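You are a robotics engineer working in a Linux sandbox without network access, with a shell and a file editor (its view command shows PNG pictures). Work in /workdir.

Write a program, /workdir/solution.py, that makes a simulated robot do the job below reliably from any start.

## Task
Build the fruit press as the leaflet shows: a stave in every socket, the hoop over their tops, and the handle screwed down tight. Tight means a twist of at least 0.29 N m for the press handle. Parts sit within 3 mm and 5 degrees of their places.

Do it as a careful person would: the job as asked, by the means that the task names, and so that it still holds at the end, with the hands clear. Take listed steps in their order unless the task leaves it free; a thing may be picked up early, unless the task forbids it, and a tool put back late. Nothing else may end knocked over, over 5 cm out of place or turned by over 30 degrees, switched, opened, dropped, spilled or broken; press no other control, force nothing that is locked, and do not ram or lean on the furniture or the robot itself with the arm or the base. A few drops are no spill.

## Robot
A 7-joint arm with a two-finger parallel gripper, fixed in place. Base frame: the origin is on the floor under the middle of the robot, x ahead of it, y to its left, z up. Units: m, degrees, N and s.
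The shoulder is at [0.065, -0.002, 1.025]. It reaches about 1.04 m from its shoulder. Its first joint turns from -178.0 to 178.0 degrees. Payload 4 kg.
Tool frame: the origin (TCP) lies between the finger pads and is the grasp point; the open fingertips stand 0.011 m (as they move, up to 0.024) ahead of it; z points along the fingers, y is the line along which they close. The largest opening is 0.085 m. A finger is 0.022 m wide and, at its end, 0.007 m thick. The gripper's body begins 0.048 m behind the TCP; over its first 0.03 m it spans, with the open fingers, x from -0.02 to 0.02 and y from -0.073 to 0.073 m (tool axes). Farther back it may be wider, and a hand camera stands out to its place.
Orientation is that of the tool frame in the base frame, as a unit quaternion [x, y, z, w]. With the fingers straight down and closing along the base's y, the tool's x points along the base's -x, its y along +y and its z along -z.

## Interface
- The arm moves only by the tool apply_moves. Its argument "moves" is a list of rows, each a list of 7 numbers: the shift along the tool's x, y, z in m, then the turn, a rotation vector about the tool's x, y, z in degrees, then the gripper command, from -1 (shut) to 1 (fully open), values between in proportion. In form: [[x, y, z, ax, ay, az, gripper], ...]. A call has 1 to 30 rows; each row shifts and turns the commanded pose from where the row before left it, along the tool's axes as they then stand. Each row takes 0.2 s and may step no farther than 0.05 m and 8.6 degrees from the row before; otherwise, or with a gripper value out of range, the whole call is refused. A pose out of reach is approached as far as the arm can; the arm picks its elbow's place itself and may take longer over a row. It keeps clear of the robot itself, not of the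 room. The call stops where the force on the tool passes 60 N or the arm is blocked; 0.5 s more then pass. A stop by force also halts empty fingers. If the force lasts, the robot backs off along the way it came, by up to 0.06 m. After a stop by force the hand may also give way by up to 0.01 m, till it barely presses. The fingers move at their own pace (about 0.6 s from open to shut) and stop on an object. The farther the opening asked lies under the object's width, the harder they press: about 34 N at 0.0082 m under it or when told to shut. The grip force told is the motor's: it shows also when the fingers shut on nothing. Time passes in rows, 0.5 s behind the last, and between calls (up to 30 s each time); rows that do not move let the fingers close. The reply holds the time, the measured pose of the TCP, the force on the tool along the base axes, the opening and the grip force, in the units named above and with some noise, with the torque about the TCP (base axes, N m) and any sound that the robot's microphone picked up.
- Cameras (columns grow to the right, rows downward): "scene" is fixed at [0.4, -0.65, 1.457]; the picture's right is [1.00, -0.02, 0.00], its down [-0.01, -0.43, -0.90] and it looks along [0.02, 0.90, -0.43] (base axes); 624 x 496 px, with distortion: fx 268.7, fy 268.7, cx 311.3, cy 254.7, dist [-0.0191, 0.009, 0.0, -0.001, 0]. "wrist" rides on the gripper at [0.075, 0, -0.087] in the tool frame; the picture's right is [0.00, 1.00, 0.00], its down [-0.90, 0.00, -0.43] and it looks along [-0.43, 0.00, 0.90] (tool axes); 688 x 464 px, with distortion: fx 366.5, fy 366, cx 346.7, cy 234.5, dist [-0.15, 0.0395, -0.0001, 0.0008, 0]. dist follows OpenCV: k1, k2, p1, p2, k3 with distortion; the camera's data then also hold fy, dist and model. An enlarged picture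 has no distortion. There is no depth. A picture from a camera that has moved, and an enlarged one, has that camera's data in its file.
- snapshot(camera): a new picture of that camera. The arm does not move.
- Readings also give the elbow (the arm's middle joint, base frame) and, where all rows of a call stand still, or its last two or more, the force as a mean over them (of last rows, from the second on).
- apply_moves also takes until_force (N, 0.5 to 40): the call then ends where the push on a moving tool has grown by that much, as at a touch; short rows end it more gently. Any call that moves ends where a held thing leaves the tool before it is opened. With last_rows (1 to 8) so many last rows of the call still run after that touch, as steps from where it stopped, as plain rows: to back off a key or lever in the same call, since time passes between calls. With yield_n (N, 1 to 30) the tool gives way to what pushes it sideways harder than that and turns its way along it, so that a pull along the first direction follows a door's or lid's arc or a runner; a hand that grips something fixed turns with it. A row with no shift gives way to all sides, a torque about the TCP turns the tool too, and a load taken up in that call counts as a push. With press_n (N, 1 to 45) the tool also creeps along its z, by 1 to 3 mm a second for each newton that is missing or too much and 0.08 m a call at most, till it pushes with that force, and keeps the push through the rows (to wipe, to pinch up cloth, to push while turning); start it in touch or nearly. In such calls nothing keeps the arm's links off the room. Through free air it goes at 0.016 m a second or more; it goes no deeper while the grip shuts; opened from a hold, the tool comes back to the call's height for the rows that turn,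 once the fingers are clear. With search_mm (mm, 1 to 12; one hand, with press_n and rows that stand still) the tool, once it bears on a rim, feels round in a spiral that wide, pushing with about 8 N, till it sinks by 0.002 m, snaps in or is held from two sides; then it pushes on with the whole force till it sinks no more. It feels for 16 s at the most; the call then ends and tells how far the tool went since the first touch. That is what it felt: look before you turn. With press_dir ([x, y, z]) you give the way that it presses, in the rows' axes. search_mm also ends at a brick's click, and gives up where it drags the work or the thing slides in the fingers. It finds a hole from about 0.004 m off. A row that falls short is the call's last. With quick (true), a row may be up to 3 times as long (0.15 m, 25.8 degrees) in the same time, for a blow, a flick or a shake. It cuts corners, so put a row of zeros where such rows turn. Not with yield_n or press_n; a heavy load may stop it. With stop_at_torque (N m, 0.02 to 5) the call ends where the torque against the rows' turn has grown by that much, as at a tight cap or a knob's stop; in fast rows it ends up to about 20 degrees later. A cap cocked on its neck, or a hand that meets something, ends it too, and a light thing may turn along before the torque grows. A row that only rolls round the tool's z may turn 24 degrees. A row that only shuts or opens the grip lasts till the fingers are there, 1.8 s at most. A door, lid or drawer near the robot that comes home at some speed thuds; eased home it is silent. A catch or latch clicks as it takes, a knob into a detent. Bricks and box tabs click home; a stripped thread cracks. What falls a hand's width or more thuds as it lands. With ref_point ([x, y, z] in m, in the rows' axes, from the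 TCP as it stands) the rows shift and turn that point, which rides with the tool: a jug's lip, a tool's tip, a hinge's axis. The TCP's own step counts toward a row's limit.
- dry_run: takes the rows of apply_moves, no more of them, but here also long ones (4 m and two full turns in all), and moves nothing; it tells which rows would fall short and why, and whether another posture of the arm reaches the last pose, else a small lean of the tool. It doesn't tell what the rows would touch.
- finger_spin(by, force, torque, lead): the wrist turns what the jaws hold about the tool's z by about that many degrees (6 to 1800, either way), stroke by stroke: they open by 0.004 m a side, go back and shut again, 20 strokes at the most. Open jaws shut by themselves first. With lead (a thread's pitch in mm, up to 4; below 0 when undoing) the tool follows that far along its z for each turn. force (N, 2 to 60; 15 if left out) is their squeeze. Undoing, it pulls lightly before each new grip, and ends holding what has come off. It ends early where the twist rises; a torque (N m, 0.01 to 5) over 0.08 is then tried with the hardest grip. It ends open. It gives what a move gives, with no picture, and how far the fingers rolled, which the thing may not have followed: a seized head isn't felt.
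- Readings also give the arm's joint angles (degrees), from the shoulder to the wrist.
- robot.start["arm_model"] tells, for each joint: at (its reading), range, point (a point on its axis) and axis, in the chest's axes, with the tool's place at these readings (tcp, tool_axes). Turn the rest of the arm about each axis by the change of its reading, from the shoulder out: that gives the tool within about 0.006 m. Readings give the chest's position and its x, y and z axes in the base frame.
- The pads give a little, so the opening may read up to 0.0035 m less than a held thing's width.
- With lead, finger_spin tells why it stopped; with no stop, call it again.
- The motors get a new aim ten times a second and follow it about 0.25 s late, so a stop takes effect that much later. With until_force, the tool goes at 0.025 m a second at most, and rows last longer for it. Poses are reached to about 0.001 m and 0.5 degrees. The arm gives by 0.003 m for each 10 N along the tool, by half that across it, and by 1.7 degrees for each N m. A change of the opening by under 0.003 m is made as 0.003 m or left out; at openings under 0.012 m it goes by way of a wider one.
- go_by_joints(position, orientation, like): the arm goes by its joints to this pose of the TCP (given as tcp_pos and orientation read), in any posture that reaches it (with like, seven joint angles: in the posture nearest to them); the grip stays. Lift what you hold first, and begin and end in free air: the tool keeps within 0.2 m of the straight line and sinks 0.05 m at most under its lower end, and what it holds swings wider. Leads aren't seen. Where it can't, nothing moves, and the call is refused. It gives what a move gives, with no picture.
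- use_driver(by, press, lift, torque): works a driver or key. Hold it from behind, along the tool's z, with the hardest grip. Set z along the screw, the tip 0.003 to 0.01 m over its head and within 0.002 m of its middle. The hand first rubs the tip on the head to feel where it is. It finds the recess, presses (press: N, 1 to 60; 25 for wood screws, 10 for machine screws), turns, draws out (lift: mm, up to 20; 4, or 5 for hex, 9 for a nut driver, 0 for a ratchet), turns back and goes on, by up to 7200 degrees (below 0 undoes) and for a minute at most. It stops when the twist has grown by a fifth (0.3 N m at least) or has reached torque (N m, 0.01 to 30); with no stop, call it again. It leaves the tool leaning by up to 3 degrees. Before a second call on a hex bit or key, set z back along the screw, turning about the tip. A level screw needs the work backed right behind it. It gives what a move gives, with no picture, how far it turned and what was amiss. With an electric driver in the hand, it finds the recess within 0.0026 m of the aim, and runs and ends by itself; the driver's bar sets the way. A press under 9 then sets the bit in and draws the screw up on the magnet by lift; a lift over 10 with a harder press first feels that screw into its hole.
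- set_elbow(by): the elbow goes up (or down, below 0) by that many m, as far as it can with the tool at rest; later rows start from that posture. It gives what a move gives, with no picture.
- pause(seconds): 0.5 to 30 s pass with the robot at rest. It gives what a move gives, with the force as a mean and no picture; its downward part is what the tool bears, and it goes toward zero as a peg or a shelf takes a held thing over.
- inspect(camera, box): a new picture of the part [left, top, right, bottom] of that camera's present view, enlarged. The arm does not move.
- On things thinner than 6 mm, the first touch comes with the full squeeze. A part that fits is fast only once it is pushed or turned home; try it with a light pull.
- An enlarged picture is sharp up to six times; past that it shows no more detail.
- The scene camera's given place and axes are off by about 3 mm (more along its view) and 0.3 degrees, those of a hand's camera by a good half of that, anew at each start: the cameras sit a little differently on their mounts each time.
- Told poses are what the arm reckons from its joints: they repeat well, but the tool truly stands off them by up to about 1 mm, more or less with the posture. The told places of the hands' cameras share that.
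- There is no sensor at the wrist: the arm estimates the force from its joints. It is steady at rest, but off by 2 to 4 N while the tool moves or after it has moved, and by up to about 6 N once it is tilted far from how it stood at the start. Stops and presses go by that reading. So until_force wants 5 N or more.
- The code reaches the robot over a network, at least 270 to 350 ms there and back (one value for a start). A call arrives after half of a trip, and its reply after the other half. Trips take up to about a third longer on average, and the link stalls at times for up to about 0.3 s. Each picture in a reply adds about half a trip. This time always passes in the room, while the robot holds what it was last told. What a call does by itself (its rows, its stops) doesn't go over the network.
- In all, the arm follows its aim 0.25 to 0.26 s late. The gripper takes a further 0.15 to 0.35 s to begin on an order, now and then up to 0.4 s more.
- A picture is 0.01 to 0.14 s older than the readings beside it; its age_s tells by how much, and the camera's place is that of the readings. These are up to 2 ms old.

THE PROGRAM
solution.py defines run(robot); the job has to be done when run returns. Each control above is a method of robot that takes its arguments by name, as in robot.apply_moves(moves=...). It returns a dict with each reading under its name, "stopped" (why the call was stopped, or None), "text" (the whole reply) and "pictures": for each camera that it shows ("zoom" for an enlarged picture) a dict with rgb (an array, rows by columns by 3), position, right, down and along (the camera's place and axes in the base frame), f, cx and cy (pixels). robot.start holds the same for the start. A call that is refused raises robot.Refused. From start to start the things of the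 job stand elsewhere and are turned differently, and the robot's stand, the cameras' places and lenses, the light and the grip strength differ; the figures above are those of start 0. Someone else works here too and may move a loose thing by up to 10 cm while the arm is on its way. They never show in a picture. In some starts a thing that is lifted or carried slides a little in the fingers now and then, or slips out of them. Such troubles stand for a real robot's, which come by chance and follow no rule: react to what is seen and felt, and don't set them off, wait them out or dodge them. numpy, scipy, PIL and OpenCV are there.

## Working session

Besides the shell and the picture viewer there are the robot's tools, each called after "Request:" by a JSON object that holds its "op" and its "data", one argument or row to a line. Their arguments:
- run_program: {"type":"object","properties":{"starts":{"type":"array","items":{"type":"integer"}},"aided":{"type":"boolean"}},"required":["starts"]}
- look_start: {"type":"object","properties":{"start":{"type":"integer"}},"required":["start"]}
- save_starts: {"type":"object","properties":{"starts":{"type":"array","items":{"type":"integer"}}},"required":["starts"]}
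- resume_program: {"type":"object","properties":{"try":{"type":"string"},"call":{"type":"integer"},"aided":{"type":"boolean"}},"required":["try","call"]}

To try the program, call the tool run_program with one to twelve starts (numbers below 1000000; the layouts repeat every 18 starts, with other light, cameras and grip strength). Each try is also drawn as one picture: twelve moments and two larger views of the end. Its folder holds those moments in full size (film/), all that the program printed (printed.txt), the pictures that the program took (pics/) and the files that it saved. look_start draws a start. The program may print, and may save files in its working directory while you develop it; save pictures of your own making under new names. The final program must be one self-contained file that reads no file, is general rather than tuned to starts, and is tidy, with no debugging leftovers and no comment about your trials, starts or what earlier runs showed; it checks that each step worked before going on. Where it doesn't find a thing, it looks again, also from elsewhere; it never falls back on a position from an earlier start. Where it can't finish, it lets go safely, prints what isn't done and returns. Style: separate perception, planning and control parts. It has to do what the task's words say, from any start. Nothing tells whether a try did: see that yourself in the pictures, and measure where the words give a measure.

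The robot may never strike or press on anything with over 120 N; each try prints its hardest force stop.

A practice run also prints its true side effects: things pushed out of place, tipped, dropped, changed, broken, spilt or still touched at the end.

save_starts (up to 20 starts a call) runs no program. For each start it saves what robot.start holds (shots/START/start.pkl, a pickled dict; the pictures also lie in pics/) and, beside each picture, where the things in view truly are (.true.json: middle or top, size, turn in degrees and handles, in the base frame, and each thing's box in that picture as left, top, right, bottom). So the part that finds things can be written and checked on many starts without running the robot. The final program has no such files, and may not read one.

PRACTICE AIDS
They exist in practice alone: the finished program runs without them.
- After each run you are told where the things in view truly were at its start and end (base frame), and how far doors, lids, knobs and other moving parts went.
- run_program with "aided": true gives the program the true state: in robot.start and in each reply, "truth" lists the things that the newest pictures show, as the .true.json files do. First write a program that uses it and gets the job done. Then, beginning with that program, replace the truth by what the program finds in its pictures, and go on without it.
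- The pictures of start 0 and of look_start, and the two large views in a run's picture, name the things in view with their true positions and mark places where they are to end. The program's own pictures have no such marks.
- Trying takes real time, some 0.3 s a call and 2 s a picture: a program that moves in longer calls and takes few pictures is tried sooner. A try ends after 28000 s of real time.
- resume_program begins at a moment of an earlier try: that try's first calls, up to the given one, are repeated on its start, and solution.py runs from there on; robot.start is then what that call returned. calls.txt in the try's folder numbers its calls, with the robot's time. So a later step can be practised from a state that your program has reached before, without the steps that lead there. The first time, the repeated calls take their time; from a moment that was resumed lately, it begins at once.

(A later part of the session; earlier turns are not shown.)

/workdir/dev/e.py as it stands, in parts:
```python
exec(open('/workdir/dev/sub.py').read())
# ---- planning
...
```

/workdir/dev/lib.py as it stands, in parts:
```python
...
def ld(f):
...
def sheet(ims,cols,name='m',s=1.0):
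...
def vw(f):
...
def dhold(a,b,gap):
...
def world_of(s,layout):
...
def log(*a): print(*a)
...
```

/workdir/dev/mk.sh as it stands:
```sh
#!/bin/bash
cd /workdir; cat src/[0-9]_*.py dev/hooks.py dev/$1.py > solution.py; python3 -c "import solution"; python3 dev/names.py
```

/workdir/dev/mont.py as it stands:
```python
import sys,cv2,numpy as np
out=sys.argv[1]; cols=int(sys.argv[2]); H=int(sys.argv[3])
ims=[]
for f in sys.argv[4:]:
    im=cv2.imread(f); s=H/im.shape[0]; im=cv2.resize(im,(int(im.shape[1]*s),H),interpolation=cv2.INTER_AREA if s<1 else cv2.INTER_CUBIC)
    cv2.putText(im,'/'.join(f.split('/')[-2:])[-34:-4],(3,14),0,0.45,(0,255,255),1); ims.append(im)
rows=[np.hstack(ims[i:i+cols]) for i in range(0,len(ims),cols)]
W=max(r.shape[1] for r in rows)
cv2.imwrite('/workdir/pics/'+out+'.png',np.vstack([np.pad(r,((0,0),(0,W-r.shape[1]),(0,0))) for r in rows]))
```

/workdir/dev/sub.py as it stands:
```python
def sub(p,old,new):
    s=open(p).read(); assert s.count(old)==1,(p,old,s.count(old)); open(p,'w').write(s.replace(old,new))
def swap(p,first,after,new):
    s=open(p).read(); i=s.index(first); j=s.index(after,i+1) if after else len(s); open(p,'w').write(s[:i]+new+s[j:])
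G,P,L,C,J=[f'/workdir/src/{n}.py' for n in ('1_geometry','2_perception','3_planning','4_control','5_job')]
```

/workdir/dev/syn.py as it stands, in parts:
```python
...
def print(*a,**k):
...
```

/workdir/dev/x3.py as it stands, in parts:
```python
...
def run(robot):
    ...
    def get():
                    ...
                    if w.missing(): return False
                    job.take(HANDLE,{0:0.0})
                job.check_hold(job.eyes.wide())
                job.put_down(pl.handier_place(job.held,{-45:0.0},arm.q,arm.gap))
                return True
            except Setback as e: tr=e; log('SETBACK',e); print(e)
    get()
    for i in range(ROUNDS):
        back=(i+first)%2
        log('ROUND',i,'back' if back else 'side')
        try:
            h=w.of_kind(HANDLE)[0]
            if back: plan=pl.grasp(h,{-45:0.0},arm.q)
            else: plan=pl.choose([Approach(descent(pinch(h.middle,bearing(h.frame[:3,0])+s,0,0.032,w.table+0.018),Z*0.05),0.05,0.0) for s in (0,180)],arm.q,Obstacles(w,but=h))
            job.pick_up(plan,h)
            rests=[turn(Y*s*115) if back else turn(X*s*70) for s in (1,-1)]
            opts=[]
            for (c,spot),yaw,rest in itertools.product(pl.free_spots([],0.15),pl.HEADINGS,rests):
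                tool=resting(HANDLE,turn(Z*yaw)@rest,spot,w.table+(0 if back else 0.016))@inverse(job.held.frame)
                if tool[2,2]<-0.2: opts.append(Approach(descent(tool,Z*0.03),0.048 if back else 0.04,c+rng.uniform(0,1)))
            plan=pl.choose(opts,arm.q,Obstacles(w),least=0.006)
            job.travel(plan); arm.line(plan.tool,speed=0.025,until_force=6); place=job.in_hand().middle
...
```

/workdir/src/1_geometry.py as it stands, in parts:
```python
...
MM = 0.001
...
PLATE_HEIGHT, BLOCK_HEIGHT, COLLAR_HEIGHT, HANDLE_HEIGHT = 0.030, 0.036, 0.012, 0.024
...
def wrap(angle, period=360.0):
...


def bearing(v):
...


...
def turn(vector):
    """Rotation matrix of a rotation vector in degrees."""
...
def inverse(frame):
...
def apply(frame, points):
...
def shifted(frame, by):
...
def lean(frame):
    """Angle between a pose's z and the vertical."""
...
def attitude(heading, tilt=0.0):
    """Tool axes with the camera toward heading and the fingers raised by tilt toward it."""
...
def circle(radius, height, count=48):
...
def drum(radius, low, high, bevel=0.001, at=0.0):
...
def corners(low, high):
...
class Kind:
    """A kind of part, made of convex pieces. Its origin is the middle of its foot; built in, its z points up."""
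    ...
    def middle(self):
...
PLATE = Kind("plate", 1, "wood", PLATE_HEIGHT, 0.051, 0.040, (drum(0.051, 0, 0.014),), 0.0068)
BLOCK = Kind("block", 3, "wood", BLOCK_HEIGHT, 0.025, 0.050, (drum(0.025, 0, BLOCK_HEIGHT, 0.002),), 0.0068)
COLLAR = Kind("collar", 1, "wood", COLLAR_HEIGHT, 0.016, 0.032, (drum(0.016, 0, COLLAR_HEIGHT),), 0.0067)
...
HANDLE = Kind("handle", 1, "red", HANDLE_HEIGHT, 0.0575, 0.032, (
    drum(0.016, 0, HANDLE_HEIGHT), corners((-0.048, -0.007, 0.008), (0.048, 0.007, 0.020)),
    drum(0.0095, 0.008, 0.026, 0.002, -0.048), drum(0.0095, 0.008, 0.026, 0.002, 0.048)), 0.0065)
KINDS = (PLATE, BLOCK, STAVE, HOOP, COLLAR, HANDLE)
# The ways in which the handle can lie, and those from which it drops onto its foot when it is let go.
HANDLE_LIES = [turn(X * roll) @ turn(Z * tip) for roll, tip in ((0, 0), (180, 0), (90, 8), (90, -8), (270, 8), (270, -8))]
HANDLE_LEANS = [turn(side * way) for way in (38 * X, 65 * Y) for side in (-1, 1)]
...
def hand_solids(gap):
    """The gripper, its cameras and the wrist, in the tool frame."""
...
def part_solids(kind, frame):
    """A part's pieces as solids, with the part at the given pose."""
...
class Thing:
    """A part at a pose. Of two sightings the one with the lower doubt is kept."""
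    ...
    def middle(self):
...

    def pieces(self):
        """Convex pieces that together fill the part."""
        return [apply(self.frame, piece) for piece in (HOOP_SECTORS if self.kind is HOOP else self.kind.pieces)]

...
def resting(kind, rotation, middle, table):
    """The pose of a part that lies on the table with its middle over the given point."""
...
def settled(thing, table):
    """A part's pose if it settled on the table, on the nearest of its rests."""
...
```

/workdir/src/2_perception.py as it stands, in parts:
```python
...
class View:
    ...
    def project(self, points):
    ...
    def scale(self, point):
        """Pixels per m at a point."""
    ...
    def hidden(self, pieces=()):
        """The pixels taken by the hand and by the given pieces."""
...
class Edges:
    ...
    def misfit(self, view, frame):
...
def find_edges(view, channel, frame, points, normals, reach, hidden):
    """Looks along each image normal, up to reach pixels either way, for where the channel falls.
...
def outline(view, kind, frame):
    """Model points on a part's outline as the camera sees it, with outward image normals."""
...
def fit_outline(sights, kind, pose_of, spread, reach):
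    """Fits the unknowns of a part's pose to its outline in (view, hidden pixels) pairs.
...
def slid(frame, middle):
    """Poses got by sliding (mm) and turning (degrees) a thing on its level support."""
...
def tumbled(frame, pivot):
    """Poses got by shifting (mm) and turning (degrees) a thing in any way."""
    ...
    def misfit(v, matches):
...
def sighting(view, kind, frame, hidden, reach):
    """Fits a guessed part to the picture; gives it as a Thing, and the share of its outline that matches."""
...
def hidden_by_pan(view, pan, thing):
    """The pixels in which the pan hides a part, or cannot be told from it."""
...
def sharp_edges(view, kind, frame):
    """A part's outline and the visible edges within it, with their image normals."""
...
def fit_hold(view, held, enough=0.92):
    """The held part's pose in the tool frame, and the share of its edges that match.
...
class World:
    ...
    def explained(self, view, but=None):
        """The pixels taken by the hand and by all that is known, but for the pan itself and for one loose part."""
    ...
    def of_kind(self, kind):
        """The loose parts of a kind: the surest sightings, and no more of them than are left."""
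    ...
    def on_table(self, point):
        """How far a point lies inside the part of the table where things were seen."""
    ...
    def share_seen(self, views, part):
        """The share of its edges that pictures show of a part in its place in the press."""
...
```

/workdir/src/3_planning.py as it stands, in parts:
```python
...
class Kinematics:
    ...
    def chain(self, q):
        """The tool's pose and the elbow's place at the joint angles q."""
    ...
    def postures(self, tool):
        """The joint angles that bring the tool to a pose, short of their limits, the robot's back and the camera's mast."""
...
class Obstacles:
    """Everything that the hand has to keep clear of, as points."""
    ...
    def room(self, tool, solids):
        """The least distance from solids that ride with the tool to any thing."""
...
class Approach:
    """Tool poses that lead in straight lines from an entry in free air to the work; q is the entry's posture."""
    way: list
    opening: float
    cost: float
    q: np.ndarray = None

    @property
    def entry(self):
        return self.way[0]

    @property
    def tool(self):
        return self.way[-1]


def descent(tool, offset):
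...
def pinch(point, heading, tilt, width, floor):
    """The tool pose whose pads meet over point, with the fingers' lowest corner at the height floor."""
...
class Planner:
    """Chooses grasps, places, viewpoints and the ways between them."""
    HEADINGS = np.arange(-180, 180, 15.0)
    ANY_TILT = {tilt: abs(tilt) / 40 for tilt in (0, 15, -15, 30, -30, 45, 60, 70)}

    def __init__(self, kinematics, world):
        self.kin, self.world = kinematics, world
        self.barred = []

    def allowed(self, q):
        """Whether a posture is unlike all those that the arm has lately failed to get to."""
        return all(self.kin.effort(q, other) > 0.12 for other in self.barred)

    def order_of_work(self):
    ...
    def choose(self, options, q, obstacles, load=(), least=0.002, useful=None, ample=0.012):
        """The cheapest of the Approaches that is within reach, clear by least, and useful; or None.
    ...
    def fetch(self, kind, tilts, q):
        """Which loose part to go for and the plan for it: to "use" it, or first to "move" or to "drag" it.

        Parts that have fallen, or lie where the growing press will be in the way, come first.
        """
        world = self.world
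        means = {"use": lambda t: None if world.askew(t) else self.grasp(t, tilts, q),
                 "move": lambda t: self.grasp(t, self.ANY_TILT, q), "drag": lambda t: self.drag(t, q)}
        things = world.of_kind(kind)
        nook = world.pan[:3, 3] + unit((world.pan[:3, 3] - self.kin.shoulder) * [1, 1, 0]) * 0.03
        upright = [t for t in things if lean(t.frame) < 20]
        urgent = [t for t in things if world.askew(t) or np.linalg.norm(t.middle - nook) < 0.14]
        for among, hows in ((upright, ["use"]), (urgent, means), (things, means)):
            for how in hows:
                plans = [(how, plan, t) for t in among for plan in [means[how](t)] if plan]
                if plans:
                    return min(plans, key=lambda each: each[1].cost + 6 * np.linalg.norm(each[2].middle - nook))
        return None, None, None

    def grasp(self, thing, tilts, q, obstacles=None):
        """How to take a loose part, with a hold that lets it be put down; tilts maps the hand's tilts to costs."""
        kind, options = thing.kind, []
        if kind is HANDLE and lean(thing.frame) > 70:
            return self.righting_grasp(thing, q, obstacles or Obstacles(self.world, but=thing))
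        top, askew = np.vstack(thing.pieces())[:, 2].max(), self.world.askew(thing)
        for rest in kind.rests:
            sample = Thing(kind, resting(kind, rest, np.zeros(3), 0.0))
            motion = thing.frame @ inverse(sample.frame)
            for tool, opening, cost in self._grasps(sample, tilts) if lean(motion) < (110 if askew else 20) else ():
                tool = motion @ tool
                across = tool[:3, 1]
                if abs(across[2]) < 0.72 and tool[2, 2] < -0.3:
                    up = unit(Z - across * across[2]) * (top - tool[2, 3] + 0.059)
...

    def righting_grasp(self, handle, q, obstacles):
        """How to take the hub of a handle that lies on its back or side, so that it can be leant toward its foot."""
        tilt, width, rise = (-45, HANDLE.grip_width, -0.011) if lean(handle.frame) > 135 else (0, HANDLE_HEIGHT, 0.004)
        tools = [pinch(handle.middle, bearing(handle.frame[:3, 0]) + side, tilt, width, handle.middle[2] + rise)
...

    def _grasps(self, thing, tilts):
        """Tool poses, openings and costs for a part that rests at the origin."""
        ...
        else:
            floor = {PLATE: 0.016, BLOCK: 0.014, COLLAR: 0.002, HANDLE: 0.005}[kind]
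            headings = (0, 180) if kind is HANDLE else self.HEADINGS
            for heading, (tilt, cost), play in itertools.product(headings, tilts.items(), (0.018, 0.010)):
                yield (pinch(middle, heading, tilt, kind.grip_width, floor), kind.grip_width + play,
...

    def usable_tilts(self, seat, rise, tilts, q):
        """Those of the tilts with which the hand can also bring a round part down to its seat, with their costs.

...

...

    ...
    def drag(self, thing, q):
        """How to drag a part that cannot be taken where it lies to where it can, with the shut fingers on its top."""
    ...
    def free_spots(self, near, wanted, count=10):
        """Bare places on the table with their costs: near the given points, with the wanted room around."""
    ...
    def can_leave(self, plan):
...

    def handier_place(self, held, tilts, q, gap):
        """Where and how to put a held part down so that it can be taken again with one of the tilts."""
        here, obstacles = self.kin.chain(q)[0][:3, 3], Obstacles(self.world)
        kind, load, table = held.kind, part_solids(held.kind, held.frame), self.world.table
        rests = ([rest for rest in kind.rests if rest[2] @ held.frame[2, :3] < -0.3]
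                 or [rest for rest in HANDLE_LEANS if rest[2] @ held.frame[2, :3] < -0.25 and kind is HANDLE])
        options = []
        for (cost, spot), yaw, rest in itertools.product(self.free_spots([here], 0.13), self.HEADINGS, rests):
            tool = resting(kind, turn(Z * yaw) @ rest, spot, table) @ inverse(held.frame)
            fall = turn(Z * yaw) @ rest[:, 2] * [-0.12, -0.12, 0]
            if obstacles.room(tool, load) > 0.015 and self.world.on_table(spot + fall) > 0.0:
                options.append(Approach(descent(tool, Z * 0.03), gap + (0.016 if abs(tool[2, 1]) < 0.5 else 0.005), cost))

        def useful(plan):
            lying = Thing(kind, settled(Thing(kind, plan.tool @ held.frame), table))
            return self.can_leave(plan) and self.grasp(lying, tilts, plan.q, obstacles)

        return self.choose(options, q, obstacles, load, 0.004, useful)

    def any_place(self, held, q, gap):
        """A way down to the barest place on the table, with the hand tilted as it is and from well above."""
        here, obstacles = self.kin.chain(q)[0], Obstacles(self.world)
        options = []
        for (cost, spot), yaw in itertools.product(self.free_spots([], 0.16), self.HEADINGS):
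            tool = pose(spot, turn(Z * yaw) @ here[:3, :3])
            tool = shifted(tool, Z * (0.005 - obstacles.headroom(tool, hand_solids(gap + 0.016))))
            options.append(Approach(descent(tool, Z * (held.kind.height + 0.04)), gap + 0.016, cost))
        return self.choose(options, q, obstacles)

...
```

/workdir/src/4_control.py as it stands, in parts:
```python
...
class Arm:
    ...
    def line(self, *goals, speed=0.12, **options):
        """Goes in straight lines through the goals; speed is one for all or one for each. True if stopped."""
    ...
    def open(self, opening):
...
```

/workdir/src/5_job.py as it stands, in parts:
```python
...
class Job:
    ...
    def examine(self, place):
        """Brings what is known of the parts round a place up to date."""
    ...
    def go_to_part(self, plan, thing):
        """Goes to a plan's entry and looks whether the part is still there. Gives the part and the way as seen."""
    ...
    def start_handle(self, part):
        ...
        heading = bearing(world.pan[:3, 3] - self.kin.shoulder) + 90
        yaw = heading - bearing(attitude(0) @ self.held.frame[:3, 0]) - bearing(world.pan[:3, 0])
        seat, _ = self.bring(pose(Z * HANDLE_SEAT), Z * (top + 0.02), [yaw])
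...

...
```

```bash
cd /workdir; cat > dev/ed.py <<'E'
exec(open('/workdir/dev/sub.py').read())
swap(L,"        tilt, width, rise = (-45, HANDLE.grip_width","    def _grasps(self","""        on_back = lean(handle.frame) > 135
        tilts, width, rise = ((-45, 70), HANDLE.grip_width, -0.011) if on_back else ((0, 25), HANDLE_HEIGHT, 0.004)
        tools = [pinch(handle.middle, bearing(handle.frame[:3, 0]) + side, tilt, width, handle.middle[2] + rise)
                 for side in (0, 180) for tilt in tilts]
        return self.choose([Approach(descent(tool, Z * 0.05), width + 0.02, 5 * tool[2, 2]) for tool in tools], q, obstacles)

""")
E
python3 dev/ed.py
cat > dev/t.py <<'E'
exec(open('/workdir/dev/lib.py').read())
import collections
rng=np.random.default_rng(0); c=collections.Counter()
for run in sorted(glob.glob('/workdir/runs/038_start*'))[:8]:
    s=ld(run+'/state_18.pkl'); w,pl=world_of(s,int(run.split('start')[1])%18); h0=w.of_kind(HANDLE)[0]
    for k in range(8):
        while True:
            p=h0.middle+(w.pan[:3,3]-h0.middle)*rng.uniform(0,1)+np.r_[rng.normal(0,0.06,2),0]
            if np.linalg.norm((p-w.pan[:3,3])[:2])>0.13 and w.on_table(p)>-0.03: break
        h=Thing(HANDLE,resting(HANDLE,turn(Z*rng.uniform(0,360))@HANDLE_LIES[1 if k%2 else rng.integers(2,6)],p,w.table)); w.loose=[h]
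        plan=pl.grasp(h,pl.ANY_TILT,s['q']); r='nograsp'
        if plan:
            held=Thing(HANDLE,inverse(plan.tool)@h.frame); pp=pl.handier_place(held,{0:0.},plan.q,0.0305 if k%2 else 0.0225)
            r=f"t{180-lean(plan.tool):.0f} "+('ok' if pp else 'noplace')
        else: print(k%2,round(np.linalg.norm((p-w.pan[:3,3])[:2]),2),round(np.linalg.norm(p[:2]),2),round(wrap(bearing(h.frame[:3,0])-bearing(p),180)))
        c[k%2,r]+=1
print(c)
E
python3 dev/t.py
```

```text
1 0.16 0.53 -8
1 0.16 0.5 -60
0 0.15 0.5 58
1 0.14 0.52 -40
1 0.27 0.72 -65
1 0.13 0.57 66
0 0.13 0.56 70
1 0.16 0.58 3
1 0.22 0.47 13
1 0.14 0.55 -40
1 0.15 0.5 29
0 0.14 0.5 -62
1 0.18 0.47 20
1 0.16 0.54 9
1 0.13 0.63 53
Counter({(0, 't0 ok'): 27, (1, 't45 ok'): 20, (1, 'nograsp'): 12, (0, 'nograsp'): 3, (0, 't25 ok'): 2})
```

```bash
cd /workdir; cat > dev/ed.py <<'E'
exec(open('/workdir/dev/sub.py').read())
swap(L,"    def righting_grasp(self","    def _grasps(self","")
sub(L,"""        if kind is HANDLE and lean(thing.frame) > 70:
            return self.righting_grasp(thing, q, obstacles or Obstacles(self.world, but=thing))
""","")
sub(L,"""        for rest in kind.rests:
            sample""","""        for rest in HANDLE_LIES if kind is HANDLE else kind.rests:
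            sample""")
sub(L,"""        else:
            floor = {PLATE: 0.016, BLOCK: 0.014, COLLAR: 0.002, HANDLE: 0.005}[kind]
""","""        elif kind is HANDLE and abs(thing.frame[2, 2]) < 0.7:
            for heading, (tilt, cost) in itertools.product((0, 180), tilts.items()):
                yield pinch(middle, heading, tilt, kind.height, 0.019), kind.height + 0.02, cost
        else:
            floor = {PLATE: 0.016, BLOCK: 0.014, COLLAR: 0.002, HANDLE: 0.005}[kind]
""")
sub(L,"""    ANY_TILT = {tilt: abs(tilt) / 40 for tilt in (0, 15, -15, 30, -30, 45, 60, 70)}
""","""    ANY_TILT = {tilt: abs(tilt) / 40 for tilt in (0, 15, -15, 30, -30, 45, 60, 70)}
    TILT_TO_TURN_OVER = {-45: 0.0}
""")
sub(L,"""                 "move": lambda t: self.grasp(t, self.ANY_TILT, q), "drag": lambda t: self.drag(t, q)}
""","""                 "turn": lambda t: self.grasp(t, self.TILT_TO_TURN_OVER, q) if t.on_its_back else None,
                 "move": lambda t: self.grasp(t, self.ANY_TILT, q), "drag": lambda t: self.drag(t, q)}
""")
sub(L,"""to "use" it, or first to "move" or to "drag" it.""","""to "use" it, or first to "turn", "move" or "drag" it.""")
swap(L,"    def handier_place(self","    def any_place(self",'''    def handier_place(self, held, tilts, q, gap):
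        """Where and how to put a held part down so that it can be taken again with one of the tilts.

        A handle that has fallen over is leant so that it drops onto its foot, or else laid where that can be done.
        """
        here, obstacles = self.kin.chain(q)[0][:3, 3], Obstacles(self.world)
        kind, load, table = held.kind, part_solids(held.kind, held.frame), self.world.table

        def options(rests):
            for (cost, spot), yaw, rest in itertools.product(self.free_spots([here], 0.13), self.HEADINGS, rests):
                tool = resting(kind, turn(Z * yaw) @ rest, spot, table) @ inverse(held.frame)
                fall = turn(Z * yaw) @ rest[:, 2] * [-0.12, -0.12, 0]
                if tool[2, 2] < -0.3 and self.world.on_table(spot + fall) > 0.01 and obstacles.room(tool, load) > 0.015:
                    yield Approach(descent(tool, Z * 0.03), gap + (0.016 if abs(tool[2, 1]) < 0.5 else 0.008), cost)

        def useful(plan):
            thing = Thing(kind, plan.tool @ held.frame)
            if not self.can_leave(plan):
                return False
            if thing.on_its_back:
                return self.grasp(thing, self.TILT_TO_TURN_OVER, plan.q, obstacles)
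            return self.grasp(Thing(kind, settled(thing, table)), tilts, plan.q, obstacles)

        ways = (kind.rests, HANDLE_LEANS, HANDLE_LIES[1:2]) if kind is HANDLE else (kind.rests,)
        return next(filter(None, (self.choose(options(rests), q, obstacles, load, 0.004, useful) for rests in ways)), None)

''')
sub(G,"""    def pieces(self):
        \"\"\"Convex""","""    @property
    def on_its_back(self):
        return self.kind is HANDLE and lean(self.frame) > 135

    def pieces(self):
        \"\"\"Convex""")
E
python3 dev/ed.py
python3 - <<'E'
s=open('/workdir/dev/t.py').read()
s=s.replace("plan=pl.grasp(h,pl.ANY_TILT,s['q']); r='nograsp'\n        if plan:","how,plan,_=pl.fetch(HANDLE,{0:0.},s['q']); r=how\n        if plan and how!='drag':").replace("('ok' if pp else 'noplace')","how+(f' {lean(pp.tool@held.frame):.0f}' if pp else 'noplace')")
open('/workdir/dev/t.py','w').write(s)
E
python3 dev/t.py
```

```text
1 0.16 0.53 -8
1 0.13 0.57 66
1 0.14 0.55 -40
0 0.14 0.5 -62
1 0.16 0.54 9
1 0.13 0.63 53
Counter({(1, 't45 turn 65'): 20, (0, 't0 move 38'): 17, (0, 't16 move 38'): 11, (1, 'drag'): 5, (1, 't0 move 180'): 4, (1, 't15 move 180'): 2, (0, 't15 move 38'): 1, (0, 't46 move 65'): 1, (1, 't30 move 180'): 1, (0, 't45 move 65'): 1, (0, 'drag'): 1})
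```

```bash
cd /workdir; python3 - <<'E'
s=open('/workdir/dev/t.py').read()
s=s.replace("        else: print(k%2","""        else:
            ob=Obstacles(w,but=h)
            for side in (0,180): print('  ',[(t,len(pl.kin.postures(tl)),round(ob.room(tl,hand_solids(0.042))*1000)) for t in (0,15,30,45,-15,-30) for tl in [pinch(h.middle,bearing(h.frame[:3,0])+side,t,0.032,w.table+0.005)]])
            print(round(wrap(bearing(h.frame[:3,0])-bearing(p-w.pan[:3,3]),180)),k%2""")
s=s.replace("pp=pl.handier_place(held,{0:0.},plan.q,0.0305 if k%2 else 0.0225)","pp=None")
open('/workdir/dev/t.py','w').write(s)
E
python3 dev/t.py
```

```text
   [(0, 1, -2), (15, 0, 27), (30, 1, 40), (45, 0, 40), (-15, 1, -19), (-30, 1, -28)]
   [(0, 0, 25), (15, 0, 3), (30, 0, -28), (45, 0, -43), (-15, 0, 36), (-30, 0, 40)]
-31 1 0.16 0.53 -8
   [(0, 1, -8), (15, 2, -7), (30, 2, -7), (45, 2, -9), (-15, 1, -6), (-30, 2, -6)]
   [(0, 1, -8), (15, 1, -6), (30, 2, -6), (45, 2, -6), (-15, 2, -7), (-30, 2, -7)]
-76 1 0.13 0.57 66
   [(0, 1, -8), (15, 2, -7), (30, 2, -8), (45, 1, -8), (-15, 1, -8), (-30, 1, -7)]
   [(0, 1, -8), (15, 1, -8), (30, 1, -7), (45, 1, -8), (-15, 2, -7), (-30, 2, -8)]
86 1 0.14 0.55 -40
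   [(0, 1, -2), (15, 2, -3), (30, 2, -5), (45, 1, -5), (-15, 1, -3), (-30, 2, -7)]
   [(0, 1, -2), (15, 1, -3), (30, 2, -7), (45, 2, -8), (-15, 2, -3), (-30, 2, -5)]
-71 0 0.14 0.5 -62
   [(0, 1, -5), (15, 0, 20), (30, 1, 40), (45, 0, 40), (-15, 1, -19), (-30, 1, -40)]
   [(0, 0, 27), (15, 0, -11), (30, 0, -40), (45, 0, -45), (-15, 0, 40), (-30, 0, 40)]
-12 1 0.16 0.54 9
   [(0, 1, -8), (15, 2, -12), (30, 2, -19), (45, 2, -19), (-15, 1, -5), (-30, 1, -1)]
   [(0, 1, -15), (15, 1, -6), (30, 1, -1), (45, 0, 1), (-15, 2, -15), (-30, 2, -19)]
-59 1 0.13 0.63 53
Counter({(1, 't45 turnnoplace'): 20, (0, 't0 movenoplace'): 17, (0, 't16 movenoplace'): 11, (1, 'drag'): 5, (1, 't0 movenoplace'): 4, (1, 't15 movenoplace'): 2, (0, 't15 movenoplace'): 1, (0, 't46 movenoplace'): 1, (1, 't30 movenoplace'): 1, (0, 't45 movenoplace'): 1, (0, 'drag'): 1})
```

```bash
cd /workdir; cat > dev/ed.py <<'E'
exec(open('/workdir/dev/sub.py').read())
swap(L,"            headings = (0, 180) if kind is HANDLE else self.HEADINGS","    def usable_tilts","""            headings = (0, 180, -22, 22, 158, -158) if kind is HANDLE else self.HEADINGS
            for heading, (tilt, cost), play in itertools.product(headings, tilts.items(), (0.018, 0.010)):
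                yield (pinch(middle, heading, tilt, kind.grip_width, floor), kind.grip_width + play,
                       cost + 60 * (0.018 - play) + (4.0 if kind is HANDLE and heading % 180 else 0.0))

""")
sub(J,"yaw = heading - bearing(attitude(0) @ self.held.frame[:3, 0])","yaw = heading + bearing(attitude(0) @ self.held.frame[:3, 0])")
s=open('/workdir/dev/x3.py').read()
i=s.index("            else: plan=pl.choose([Approach(descent(pinch"); j=s.index("\n",i)
s=s[:i]+"""            else:
                o=[]
                for s in (0,180):
                  for d in (1,-1):
                    a=h.frame[:3,1]*d; t0=pinch(h.middle+a*0.021,bearing(h.frame[:3,0])+s,0,0.08,w.table+0.019)
                    arc=[shifted(t0,a*(0.035-0.0372*np.cos(b)+0.004*k/7)+Z*(0.0372*np.sin(b)-0.019)) for k,b in enumerate(np.radians(np.linspace(30.7,100,8)))]
                    o.append(Approach(descent(t0,Z*0.05)+arc,0.08,-10*w.on_table(h.middle+a*0.05)))
                plan=pl.choose(o,arm.q,Obstacles(w,but=h)); _,way=job.go_to_part(plan,h)
                arm.line(*way[1:],speed=0.02,until_force=10); arm.rise(0.05); job.examine(h.middle)
                if not get(): return
                continue"""+s[j:]
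s=s.replace("back=(i+first)%2","back=i==2")
open('/workdir/dev/x3.py','w').write(s)
E
python3 dev/ed.py; bash dev/mk.sh x3; sed -n '/^def attitude/,/^def /p' src/1_geometry.py
```

```text
def attitude(heading, tilt=0.0):
    """Tool axes with the camera toward heading and the fingers raised by tilt toward it."""
    return turn(Z * heading) @ turn(-Y * tilt) @ np.diag([1.0, -1.0, -1.0])


def circle(radius, height, count=48):
```

Request:
{"op": "run_program", "data": {
  "starts": [0,7]
}}

```text
start 0: the program ran to its end; ended at 423 s after 170 calls; force stops 0; side effects: none; picture: runs/043_start0/film.png
truly, at the start (base frame, m): fruit press pan middle [0.612, 0.333, 0.843], turned 48.0 degrees; pressing plate middle [0.769, 0.22, 0.755], turned -46.0 degrees; pressing block middle [0.586, 0.124, 0.758], turned 15.0 degrees; pressing block middle [0.646, 0.038, 0.758], turned 32.0 degrees; pressing block middle [0.684, 0.168, 0.758], turned 115.0 degrees; thrust collar middle [0.378, 0.278, 0.746], turned -49.0 degrees; oak stave middle [0.418, 0.396, 0.746], turned -48.0 degrees; oak stave middle [0.331, 0.376, 0.746], turned -43.0 degrees; oak stave middle [0.282, 0.477, 0.746], turned -50.0 degrees; oak stave middle [0.216, 0.479, 0.746], turned -41.0 degrees; oak stave middle [0.214, 0.55, 0.746], turned -39.0 degrees; oak stave middle [0.168, 0.69, 0.746], turned -57.0 degrees; oak stave middle [0.507, 0.541, 0.746], turned -27.0 degrees; oak stave middle [0.422, 0.556, 0.746], turned -48.0 degrees; oak stave middle [0.399, 0.606, 0.746], turned -49.0 degrees; oak stave middle [0.352, 0.62, 0.746], turned -44.0 degrees
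truly, at the end (base frame, m): fruit press pan middle [0.612, 0.333, 0.843], turned 48.0 degrees; pressing plate middle [0.769, 0.22, 0.755], turned -46.0 degrees; pressing block middle [0.586, 0.124, 0.758], turned 15.0 degrees; pressing block middle [0.646, 0.038, 0.758], turned 32.0 degrees; pressing block middle [0.684, 0.168, 0.758], turned 115.0 degrees; thrust collar middle [0.361, 0.268, 0.746], turned -49.0 degrees; oak stave middle [0.418, 0.396, 0.746], turned -48.0 degrees; oak stave middle [0.331, 0.376, 0.746], turned -43.0 degrees; oak stave middle [0.282, 0.477, 0.746], turned -50.0 degrees; oak stave middle [0.216, 0.479, 0.746], turned -41.0 degrees; oak stave middle [0.214, 0.55, 0.746], turned -39.0 degrees; oak stave middle [0.168, 0.69, 0.746], turned -57.0 degrees; oak stave middle [0.422, 0.556, 0.746], turned -48.0 degrees; oak stave middle [0.352, 0.62, 0.746], turned -44.0 degrees; oak stave middle [0.324, 0.77, 0.746], turned -39.0 degrees; basket hoop middle [0.92, 0.146, 0.75], turned -50.0 degrees
the handle does not lie as it did
the handle does not lie as it did
the handle does not lie as it did

start 7: the program ran to its end; ended at 413 s after 174 calls; force stops 0; side effects: none; picture: runs/043_start7/film.png
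truly, at the start (base frame, m): fruit press pan middle [0.637, -0.049, 0.843], turned -89.0 degrees; pressing plate middle [0.603, -0.302, 0.755], turned -52.0 degrees; pressing block middle [0.436, -0.431, 0.758], turned -41.0 degrees; pressing block middle [0.444, -0.348, 0.758], turned -69.0 degrees; pressing block middle [0.407, -0.151, 0.758], turned 110.0 degrees; thrust collar middle [0.555, -0.194, 0.746], turned 170.0 degrees; oak stave middle [0.47, 0.092, 0.746], turned -98.0 degrees; oak stave middle [0.464, 0.146, 0.746], turned -87.0 degrees; oak stave middle [0.466, 0.191, 0.746], turned -87.0 degrees; oak stave middle [0.453, 0.234, 0.746], turned -92.0 degrees; oak stave middle [0.467, 0.283, 0.746], turned -96.0 degrees; oak stave middle [0.495, 0.348, 0.746], turned -98.0 degrees; oak stave middle [0.678, 0.082, 0.746], turned -91.0 degrees; oak stave middle [0.679, 0.132, 0.746], turned -92.0 degrees; oak stave middle [0.632, 0.191, 0.746], turned -101.0 degrees; oak stave middle [0.614, 0.247, 0.746], turned -94.0 degrees
truly, at the end (base frame, m): fruit press pan middle [0.637, -0.049, 0.843], turned -89.0 degrees; pressing plate middle [0.603, -0.302, 0.755], turned -52.0 degrees; pressing block middle [0.436, -0.431, 0.758], turned -41.0 degrees; pressing block middle [0.444, -0.348, 0.758], turned -69.0 degrees; pressing block middle [0.407, -0.151, 0.758], turned 110.0 degrees; thrust collar middle [0.555, -0.194, 0.746], turned 170.0 degrees; oak stave middle [0.47, 0.092, 0.746], turned -98.0 degrees; oak stave middle [0.464, 0.146, 0.746], turned -87.0 degrees; oak stave middle [0.466, 0.191, 0.746], turned -87.0 degrees; oak stave middle [0.453, 0.234, 0.746], turned -92.0 degrees; oak stave middle [0.467, 0.283, 0.746], turned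 -96.0 degrees; oak stave middle [0.495, 0.348, 0.746], turned -98.0 degrees; oak stave middle [0.678, 0.082, 0.746], turned -91.0 degrees; oak stave middle [0.679, 0.132, 0.746], turned -92.0 degrees; oak stave middle [0.632, 0.191, 0.746], turned -101.0 degrees; oak stave middle [0.614, 0.247, 0.746], turned -94.0 degrees
the handle does not lie as it did
the handle does not lie as it did
the handle does not lie as it did
```

```bash
cd /workdir; for s in 0 7; do echo == $s; sed -n '/ROUND 0/,$p' runs/043_start$s/log.txt | grep -E "ROUND|lies|put|SETB|HARN|thud|missing \['|drag" | head -34 | cut -c1-130; done; cd runs; python3 ../dev/mont.py m 4 200 043_start*/*leant.jpg
```

```text
== 0
[44 72s] ROUND 0 side
[61 116s]   lies [0.88 0.6  0.34 0.32 0.35 0.29] 0 0.88
[71 132s] put [471.3 194.2 740.7] yaw 135.0 lean 0.0 q [ 25.  38.   0. 103.  -1.  39. 110.] cost 1.9
[75 139s] ROUND 1 side
[93 193s]   lies [0.93 0.47 0.53 0.53 0.4  0.4 ] 0 0.93
[103 213s] put [471.3 194.2 740.7] yaw 135.0 lean 0.0 q [ 26.  38.   0. 104.   3.  37. -73.] cost 1.9
[107 221s] ROUND 2 back
[133 301s]   lies [0.38 0.58 0.42 0.45 0.74 0.67] 86 0.78
[137 310s] SETBACK the handle does not lie as it did
[149 358s]   lies [0.49 0.66 0.47 0.44 0.73 0.7 ] 142 0.46
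[153 366s] SETBACK the handle does not lie as it did
[165 414s]   lies [0.41 0.57 0.76 0.7  0.46 0.46] 60 0.46
[169 423s] SETBACK the handle does not lie as it did
== 7
[44 78s] ROUND 0 side
[63 124s]   lies [0.89 0.6  0.38 0.3  0.24 0.27] 0 0.89
[73 142s] put [ 473.7 -246.1  740.5] yaw 75.0 lean 0.0 q [-32.  41.   0.  98.  -1.  42. 107.] cost 1.6
[77 149s] ROUND 1 side
[97 202s]   lies [0.93 0.51 0.58 0.5  0.35 0.38] 0 0.93
[107 227s] put [ 473.7 -246.1  740.5] yaw 75.0 lean 0.0 q [-31.  41.   0.  98.   0.  41. -75.] cost 1.5
[111 234s] ROUND 2 back
[136 306s]   lies [0.62 0.42 0.55 0.57 0.4  0.35] 0 0.63
[140 316s] SETBACK the handle does not lie as it did
[153 354s]   lies [0.63 0.44 0.53 0.58 0.42 0.36] 0 0.64
[157 364s] SETBACK the handle does not lie as it did
[170 402s]   lies [0.63 0.43 0.56 0.56 0.35 0.4 ] 0 0.63
[174 412s] SETBACK the handle does not lie as it did[ WARN:0@0.005] global loadsave.cpp:275 findDecoder imread_('043_start*/*leant.jpg'): can't open/read file: check file path/integrity
Traceback (most recent call last):
  File "/workdir/runs/../dev/mont.py", line 5, in <module>
    im=cv2.imread(f); s=H/im.shape[0]; im=cv2.resize(im,(int(im.shape[1]*s),H),interpolation=cv2.INTER_AREA if s<1 else cv2.INTER_CUBIC)
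                          ^^^^^^^^
AttributeError: 'NoneType' object has no attribute 'shape'
```

View /workdir/pics/m.png

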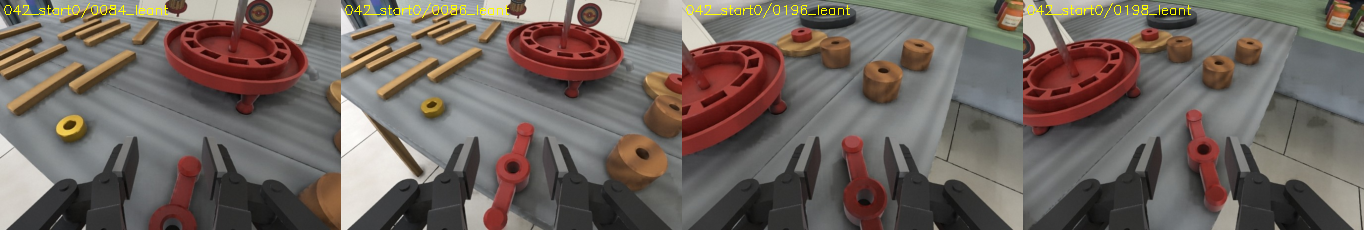

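```bash
cd /workdir; sed -n '/ROUND 2/,$p' runs/043_start0/log.txt | grep -E "take|seen|stray|check|rivals" | head -14 | cut -c1-130; cat >> dev/lib.py <<'E'
def crop(v,th,mark=True,r=0.075,size=330):
    c=v.project(th.middle).astype(int); h=int(r*v.scale(th.middle))
    x0,y0=max(c[0]-h,0),max(c[1]-h,0); z=size/(2*h)
    im=cv2.resize(v.picture['rgb'][y0:c[1]+h,x0:c[0]+h,::-1],None,fx=z,fy=z,interpolation=cv2.INTER_CUBIC)
    if mark:
      for u in v.project(apply(th.frame,sharp_edges(v,th.kind,th.frame)[0])): cv2.circle(im,tuple(int(a) for a in ((u-[x0,y0]+.5)*z)),1,(0,255,0),-1)
    return im
E
cat > dev/t.py <<'E'
exec(open('/workdir/dev/lib.py').read())
ims=[]
for st,a,b in ((0,133,137),(0,149,153),(7,136,140)):
    v,s=vw(f'/workdir/runs/043_start{st}/{b:04d}.pkl'); w,pl=world_of(s,st); th=w.of_kind(HANDLE)[0]
    ims+=[crop(vw(f'/workdir/runs/043_start{st}/{a:04d}.pkl')[0],th,size=400),crop(v,th,size=400)]
sheet(ims[::2]+ims[1::2],3)
E
python3 dev/t.py
```

```text
[107 221s] take handle [471. 194. 753.] tilt 45 q [ 55.  44.   0. 109.  59.  55.  33.] cost 0.6
[110 229s]   seen [-0.22  0.01  0.  ] -0.1 0.79 0.9641198501872659
[131 294s]   check handle [452. 240. 753.] [0.  1.3 0. ] False [46 49 33 53] [ 74  76  72 100]
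[131 294s]   stray [452.2 255.9 755.5] yaw 179.2 lean 86.1 [61 51 58 76] [ 76  77  68 104]
[133 301s] take handle [451. 243. 757.] tilt 0 q [ 32.  35.   0. 101.  -0.  44. 142.] cost 0.7
[137 310s]   seen [1.53 0.93 0.  ] 5.7 0.39 0.9538271881654152
[137 310s]   rivals [] 0.04
[147 338s]   check handle [452. 240. 753.] [0.6 0.3 0. ] False [32 42 51 58] [ 78  74  74 102]
[147 338s]   stray [452.2 249.7 770.2] yaw 179.3 lean 141.7 [53 59 51 51] [ 70  73  70 101]
[149 358s] take handle [451. 242. 757.] tilt 0 q [ 32.  35.   0. 101.  -0.  44. 143.] cost 0.7
[153 366s]   seen [1.6  1.45 0.  ] 5.5 0.35 0.9531689744455701
[153 366s]   rivals [] 0.04
[163 394s]   check handle [452. 240. 753.] [0.4 0.1 0. ] False [34 40 52 57] [ 76  74  74 103]
[163 394s]   stray [452.1 253.3 750.2] yaw -0.7 lean 59.5 [54 56 52 46] [ 76  73  75 104]
```

View /workdir/pics/m.png

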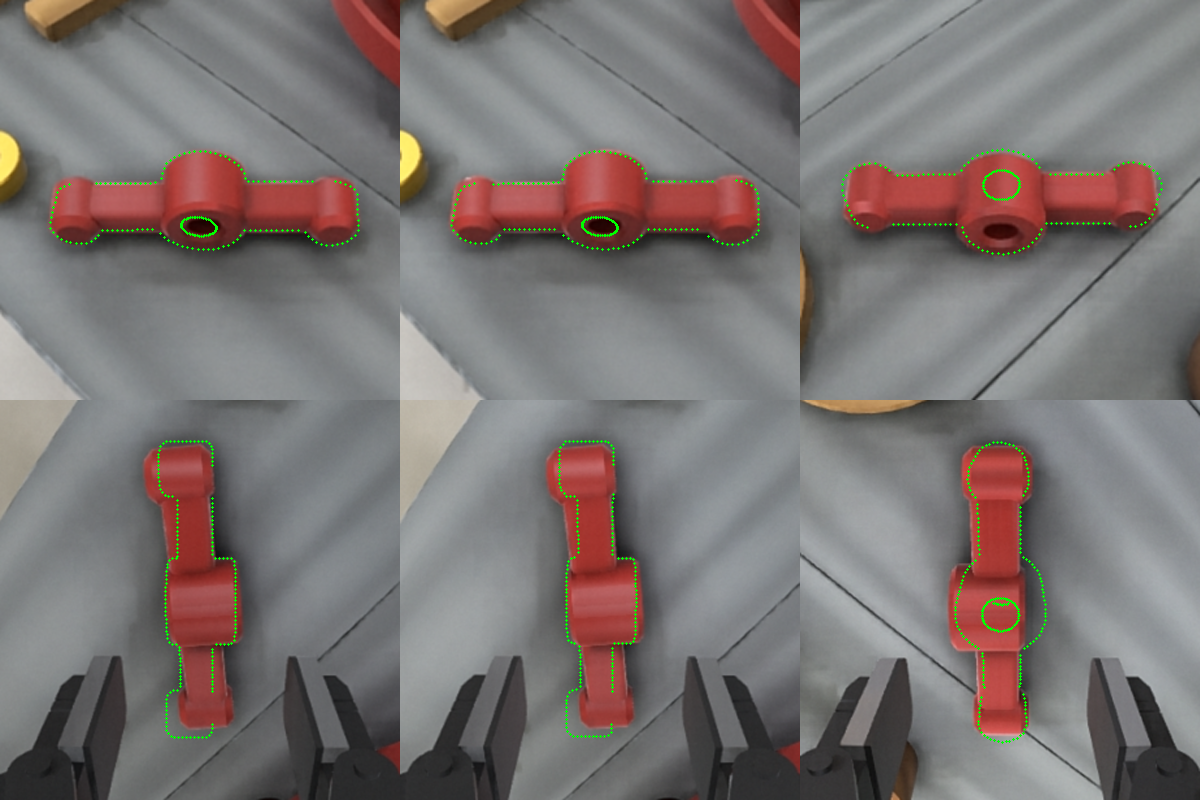

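```bash
cd /workdir; sed -n '/^def drum/,/^def /p' src/1_geometry.py | head -8; cat > dev/sets.py <<'E'
exec(open('/workdir/dev/lib.py').read())
import os,re
def sets(pat):
    for run in sorted(glob.glob(f'/workdir/runs/{pat}')):
        lay=int(run.split('start')[1])%18
        for f in sorted(glob.glob(run+'/*_lie.jpg')):
            b=int(os.path.basename(f)[:4]); L=open(run+'/log.txt').read().split('\n')
            a=max(int(l[1:].split()[0]) for l in L if '] examine' in l and int(l[1:].split()[0])<b)
            ns=[n for n in range(a+1,b) if os.path.exists(f'{run}/{n:04d}_look.jpg')]
            nx=[n for n in range(b+1,b+7) if os.path.exists(f'{run}/{n:04d}_seen.jpg')][:1]
            v,s=vw(f'{run}/{b:04d}.pkl'); w,_=world_of(s,lay)
            yield run[14:],b,w,w.of_kind(HANDLE)[0],[vw(f'{run}/{n:04d}.pkl')[0] for n in ns],v,[vw(f'{run}/{n:04d}.pkl')[0] for n in nx]
E
cat > dev/t.py <<'E'
exec(open('/workdir/dev/sets.py').read())
pick={('043_start0',61):0,('043_start0',133):None,('043_start7',136):None,('043_start7',97):0,('042_start0',68):180,('042_start0',179):180,('041_start7',108):180,('041_start7',135):0}
def make(p):
    hr,hh,hb,bw,b0,b1,bb,kr,k0,k1,kb,ko=p*MM
    bar=np.vstack([corners((-ko,-bw,b0+bb),(ko,bw,b1-bb)),corners((-ko,-bw+bb,b0),(ko,bw-bb,b1))])
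    return Kind('handle',1,'red',0.024,.0575,.032,(drum(hr,0,hh,hb),bar,drum(kr,k0,k1,kb,-ko),drum(kr,k0,k1,kb,ko)),.0065)
p=np.array([16,24,1.5,7,8,22,1.5,9.5,5.5,24.5,2,48.]); k=make(p); D=[]
for run,b,w,h,vs,v,nx in sets('04[123]_start*'):
    if (run,b) in pick:
        sights=[(u,w.explained(u,h)|hidden_by_pan(u,w.pan,h)) for u in vs+[v]+nx]
        fits=[fit_outline(sights,k,tumbled(resting(k,turn(Z*bearing(h.frame[:3,0]))@turn(X*r),h.middle,w.table),h.middle),(10,)*6,0.006) for r in ((90,270) if pick[run,b] is None else (pick[run,b],))]
        D.append([sights,max(fits,key=lambda f:f[1].sum())[0],w.table])
def score(p,upd=False):
    k=make(p); tot=0
    for d in D:
        f=fit_outline(d[0],k,tumbled(d[1],apply(d[1],k.middle)),(10,10,10,1,1,1),0.001)[0]
        if upd: d[1]=f
        for u,hid in d[0][-2:]:
            e=find_edges(u,'red',f,*outline(u,k,f),3,hid); m=e.misfit(u,f)
            tot+=(1/(1+(m/1.2)**2)).sum()/max(e.sought,20)
    return tot/len(D)/2
for step in (1,0.5,0.5,0.25):
    best=score(p,True); best=score(p)
    for i in range(len(p)):
        for s in (1,-1):
            q=p.copy(); q[i]+=s*step
            if q[i]>0 and (sc:=score(q))>best+0.001: best,p=sc,q; break
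    print(p,best,flush=True)
for d in D: print(round(lean(d[1]),1),round(np.degrees(np.arcsin(d[1][2,0])),1),round((apply(d[1],k.middle)[2]-d[2])*1000,1))
E
timeout 570 python3 dev/t.py
```

```text
def drum(radius, low, high, bevel=0.001, at=0.0):
    rings = [(radius - bevel, low), (radius, low + bevel), (radius, high - bevel), (radius - bevel, high)]
    return np.vstack([circle(r, z) for r, z in rings]) + X * at


def corners(low, high):
[16.  24.   0.5  7.   7.  22.   1.5  9.5  5.5 25.5  2.  48. ] 0.740349464612824
[15.5 24.   0.5  7.   7.  22.   1.5  9.5  5.5 25.5  2.  48. ] 0.7534166224371331
[15.5 24.   0.5  7.   7.  22.   1.5  9.5  5.5 25.5  2.  48. ] 0.7545570467567734
[15.75 23.75  0.5   6.75  6.75 22.    1.5   9.25  5.25 25.75  2.   48.  ] 0.7800678966138999
179.7 0.0 16.3
0.2 -0.1 14.2
179.3 0.4 13.9
178.8 1.1 14.2
2.1 0.2 13.2
92.0 0.2 15.3
1.3 0.0 13.4
90.2 0.2 15.8
```

```bash
cd /workdir; cat > dev/ed.py <<'E'
exec(open('/workdir/dev/sub.py').read())
sub(G,"""    drum(0.016, 0, HANDLE_HEIGHT), corners((-0.048, -0.007, 0.008), (0.048, 0.007, 0.020)),
    drum(0.0095, 0.008, 0.026, 0.002, -0.048), drum(0.0095, 0.008, 0.026, 0.002, 0.048)), 0.0065)
""","""    drum(0.016, 0, HANDLE_HEIGHT), *(drum(0.0094, 0.005, 0.0255, 0.002, at) for at in (-0.048, 0.048)),
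    np.vstack([corners((-0.048, -0.007, 0.009), (0.048, 0.007, 0.0205)),
               corners((-0.048, -0.0055, 0.0075), (0.048, 0.0055, 0.022))])), 0.0065)
""")
swap(G,"HANDLE_LIES = ","HANDLE_LEANS","HANDLE_LIES = [np.eye(3), turn(X * 180)] + [turn(X * roll) @ turn(Z * tip) for roll in (90, 270) for tip in (0, 8, -8)]\n")
E
python3 dev/ed.py; cat > dev/t.py <<'E'
exec(open('/workdir/dev/sets.py').read())
OLD=Kind("handle", 1, "red", HANDLE_HEIGHT, 0.0575, 0.032, (drum(0.016, 0, HANDLE_HEIGHT), corners((-0.048, -0.007, 0.008), (0.048, 0.007, 0.020)),drum(0.0095, 0.008, 0.026, 0.002, -0.048), drum(0.0095, 0.008, 0.026, 0.002, 0.048)), 0.0065)
R=[]
for run in sorted(glob.glob('/workdir/runs/03[18]_start*')):
    if '1101' in run: continue
    L=open(run+'/log.txt').read().split('\n'); lay=int(run.split('start')[1])%18
    i=max(i for i,l in enumerate(L) if 'take handle' in l); n=lambda key:next(int(l[1:].split()[0]) for l in L[i:] if key in l)
    row=[]
    for k in (OLD,HANDLE):
        v,s=vw(f"{run}/{n(' seen '):04d}.pkl"); w,_=world_of(s,lay); h=w.of_kind(HANDLE)[0]
        seen,a=sighting(v,HANDLE,h.frame,v.hidden(),0.006) if k is HANDLE else (None,float(next(l for l in L[i:] if ' seen ' in l).split()[-2]))
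        v,s=vw(f"{run}/{n(' hold '):04d}.pkl"); f0=s['held'][0][1]; f,b=fit_hold(v,Thing(k,f0))
        v,s=vw(f"{run}/{n(' confirm '):04d}.pkl"); w,_=world_of(s,lay); c=w.share_seen([v],Thing(k,w.due.frame))
        row+=[a,b,c,*dhold(f,f0,0.03)[[0,2,4]]]
    R.append(row)
R=np.array(R); print(R.mean(0),R.min(0),R.std(0),sep='\n')
for run,b,w,h,vs,v,nx in sets('04[123]_start*'):
    if run=='042_start7' and b>130: continue
    sights=[(u,w.explained(u,h)|hidden_by_pan(u,w.pan,h)) for u in vs+[v]]; out=[]
    for S in (sights,sights[:-1]):
        fits=[fit_outline(S,HANDLE,slid(resting(HANDLE,turn(Z*bearing(h.frame[:3,0]))@r,h.middle,w.table+0.001),h.middle),(10,)*3,0.006) for r in HANDLE_LIES]
        sh=np.array([f[1].sum()/f[2].sum() for f in fits]); out.append(np.r_[sh[:2],sh[2:5].max(),sh[5:].max()])
        if S is sights: best=fits[sh.argmax()][0]
    print(run[2:],b,*out,[round(sighting(u,HANDLE,best,u.hidden(),0.006)[1].item(),2) for u in nx],flush=True)
E
timeout 570 python3 dev/t.py | grep -v seat
```

```text
[ 0.87  0.91  0.91  1.25 -0.54  0.45  0.84  0.91  0.89  1.15 -0.64  0.39]
[ 0.8   0.8   0.8  -1.13 -1.5  -0.52  0.79  0.84  0.78 -1.39 -1.57 -0.23]
[0.03 0.04 0.05 0.8  1.06 0.45 0.03 0.04 0.05 0.86 1.   0.43]
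1_start0 71 [0.57 0.86 0.49 0.39] [0.72 0.83 0.48 0.47] [0.91]
1_start0 97 [0.85 0.57 0.49 0.48] [0.82 0.68 0.47 0.49] [0.87]
1_start0 136 [0.88 0.55 0.53 0.45] [0.87 0.69 0.5  0.48] [0.84]
1_start0 176 [0.6  0.86 0.47 0.43] [0.73 0.79 0.55 0.49] [0.79]
1_start7 69 [0.95 0.45 0.61 0.5 ] [0.94 0.6  0.58 0.51] [0.93]
1_start7 108 [0.52 0.97 0.47 0.52] [0.76 0.95 0.5  0.49] [0.93]
1_start7 135 [0.97 0.52 0.66 0.53] [0.96 0.67 0.62 0.55] [0.81]
1_start7 174 [0.97 0.46 0.61 0.52] [0.94 0.64 0.61 0.53] [0.92]
2_start0 68 [0.58 0.82 0.47 0.41] [0.7  0.82 0.52 0.51] [0.87]
2_start0 99 [0.87 0.48 0.52 0.48] [0.84 0.62 0.54 0.49] [0.84]
2_start0 138 [0.84 0.49 0.56 0.47] [0.78 0.58 0.5  0.47] [0.82]
2_start0 179 [0.6  0.86 0.51 0.44] [0.76 0.83 0.57 0.55] [0.85]
2_start0 211 [0.84 0.52 0.56 0.47] [0.85 0.67 0.53 0.54] [0.9]
2_start0 248 [0.81 0.46 0.46 0.42] [0.81 0.63 0.49 0.46] [0.82]
2_start7 69 [0.81 0.52 0.49 0.43] [0.81 0.58 0.53 0.5 ] [0.83]
2_start7 109 [0.47 0.95 0.48 0.58] [0.69 0.97 0.51 0.55] [0.77]
2_start7 127 [0.58 0.99 0.48 0.48] [0.78 0.97 0.48 0.56] [0.96]
3_start0 61 [0.8  0.47 0.47 0.42] [0.77 0.58 0.48 0.45] [0.89]
3_start0 93 [0.79 0.52 0.49 0.44] [0.77 0.63 0.48 0.41] [0.85]
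3_start0 133 [0.47 0.57 0.54 0.78] [0.53 0.56 0.56 0.87] [0.64]
3_start0 149 [0.48 0.51 0.56 0.78] [0.52 0.4  0.58 0.86] [0.65]
3_start0 165 [0.45 0.52 0.79 0.56] [0.51 0.39 0.85 0.58] [0.64]
3_start7 63 [0.83 0.51 0.5  0.44] [0.79 0.59 0.53 0.49] [0.84]
3_start7 97 [0.85 0.51 0.58 0.5 ] [0.83 0.62 0.57 0.5 ] [0.81]
3_start7 136 [0.67 0.41 0.88 0.56] [0.66 0.53 0.94 0.65] [0.62]
3_start7 153 [0.64 0.45 0.92 0.61] [0.6  0.45 0.91 0.64] [0.65]
3_start7 170 [0.64 0.47 0.88 0.59] [0.61 0.47 0.91 0.62] [0.64]
```

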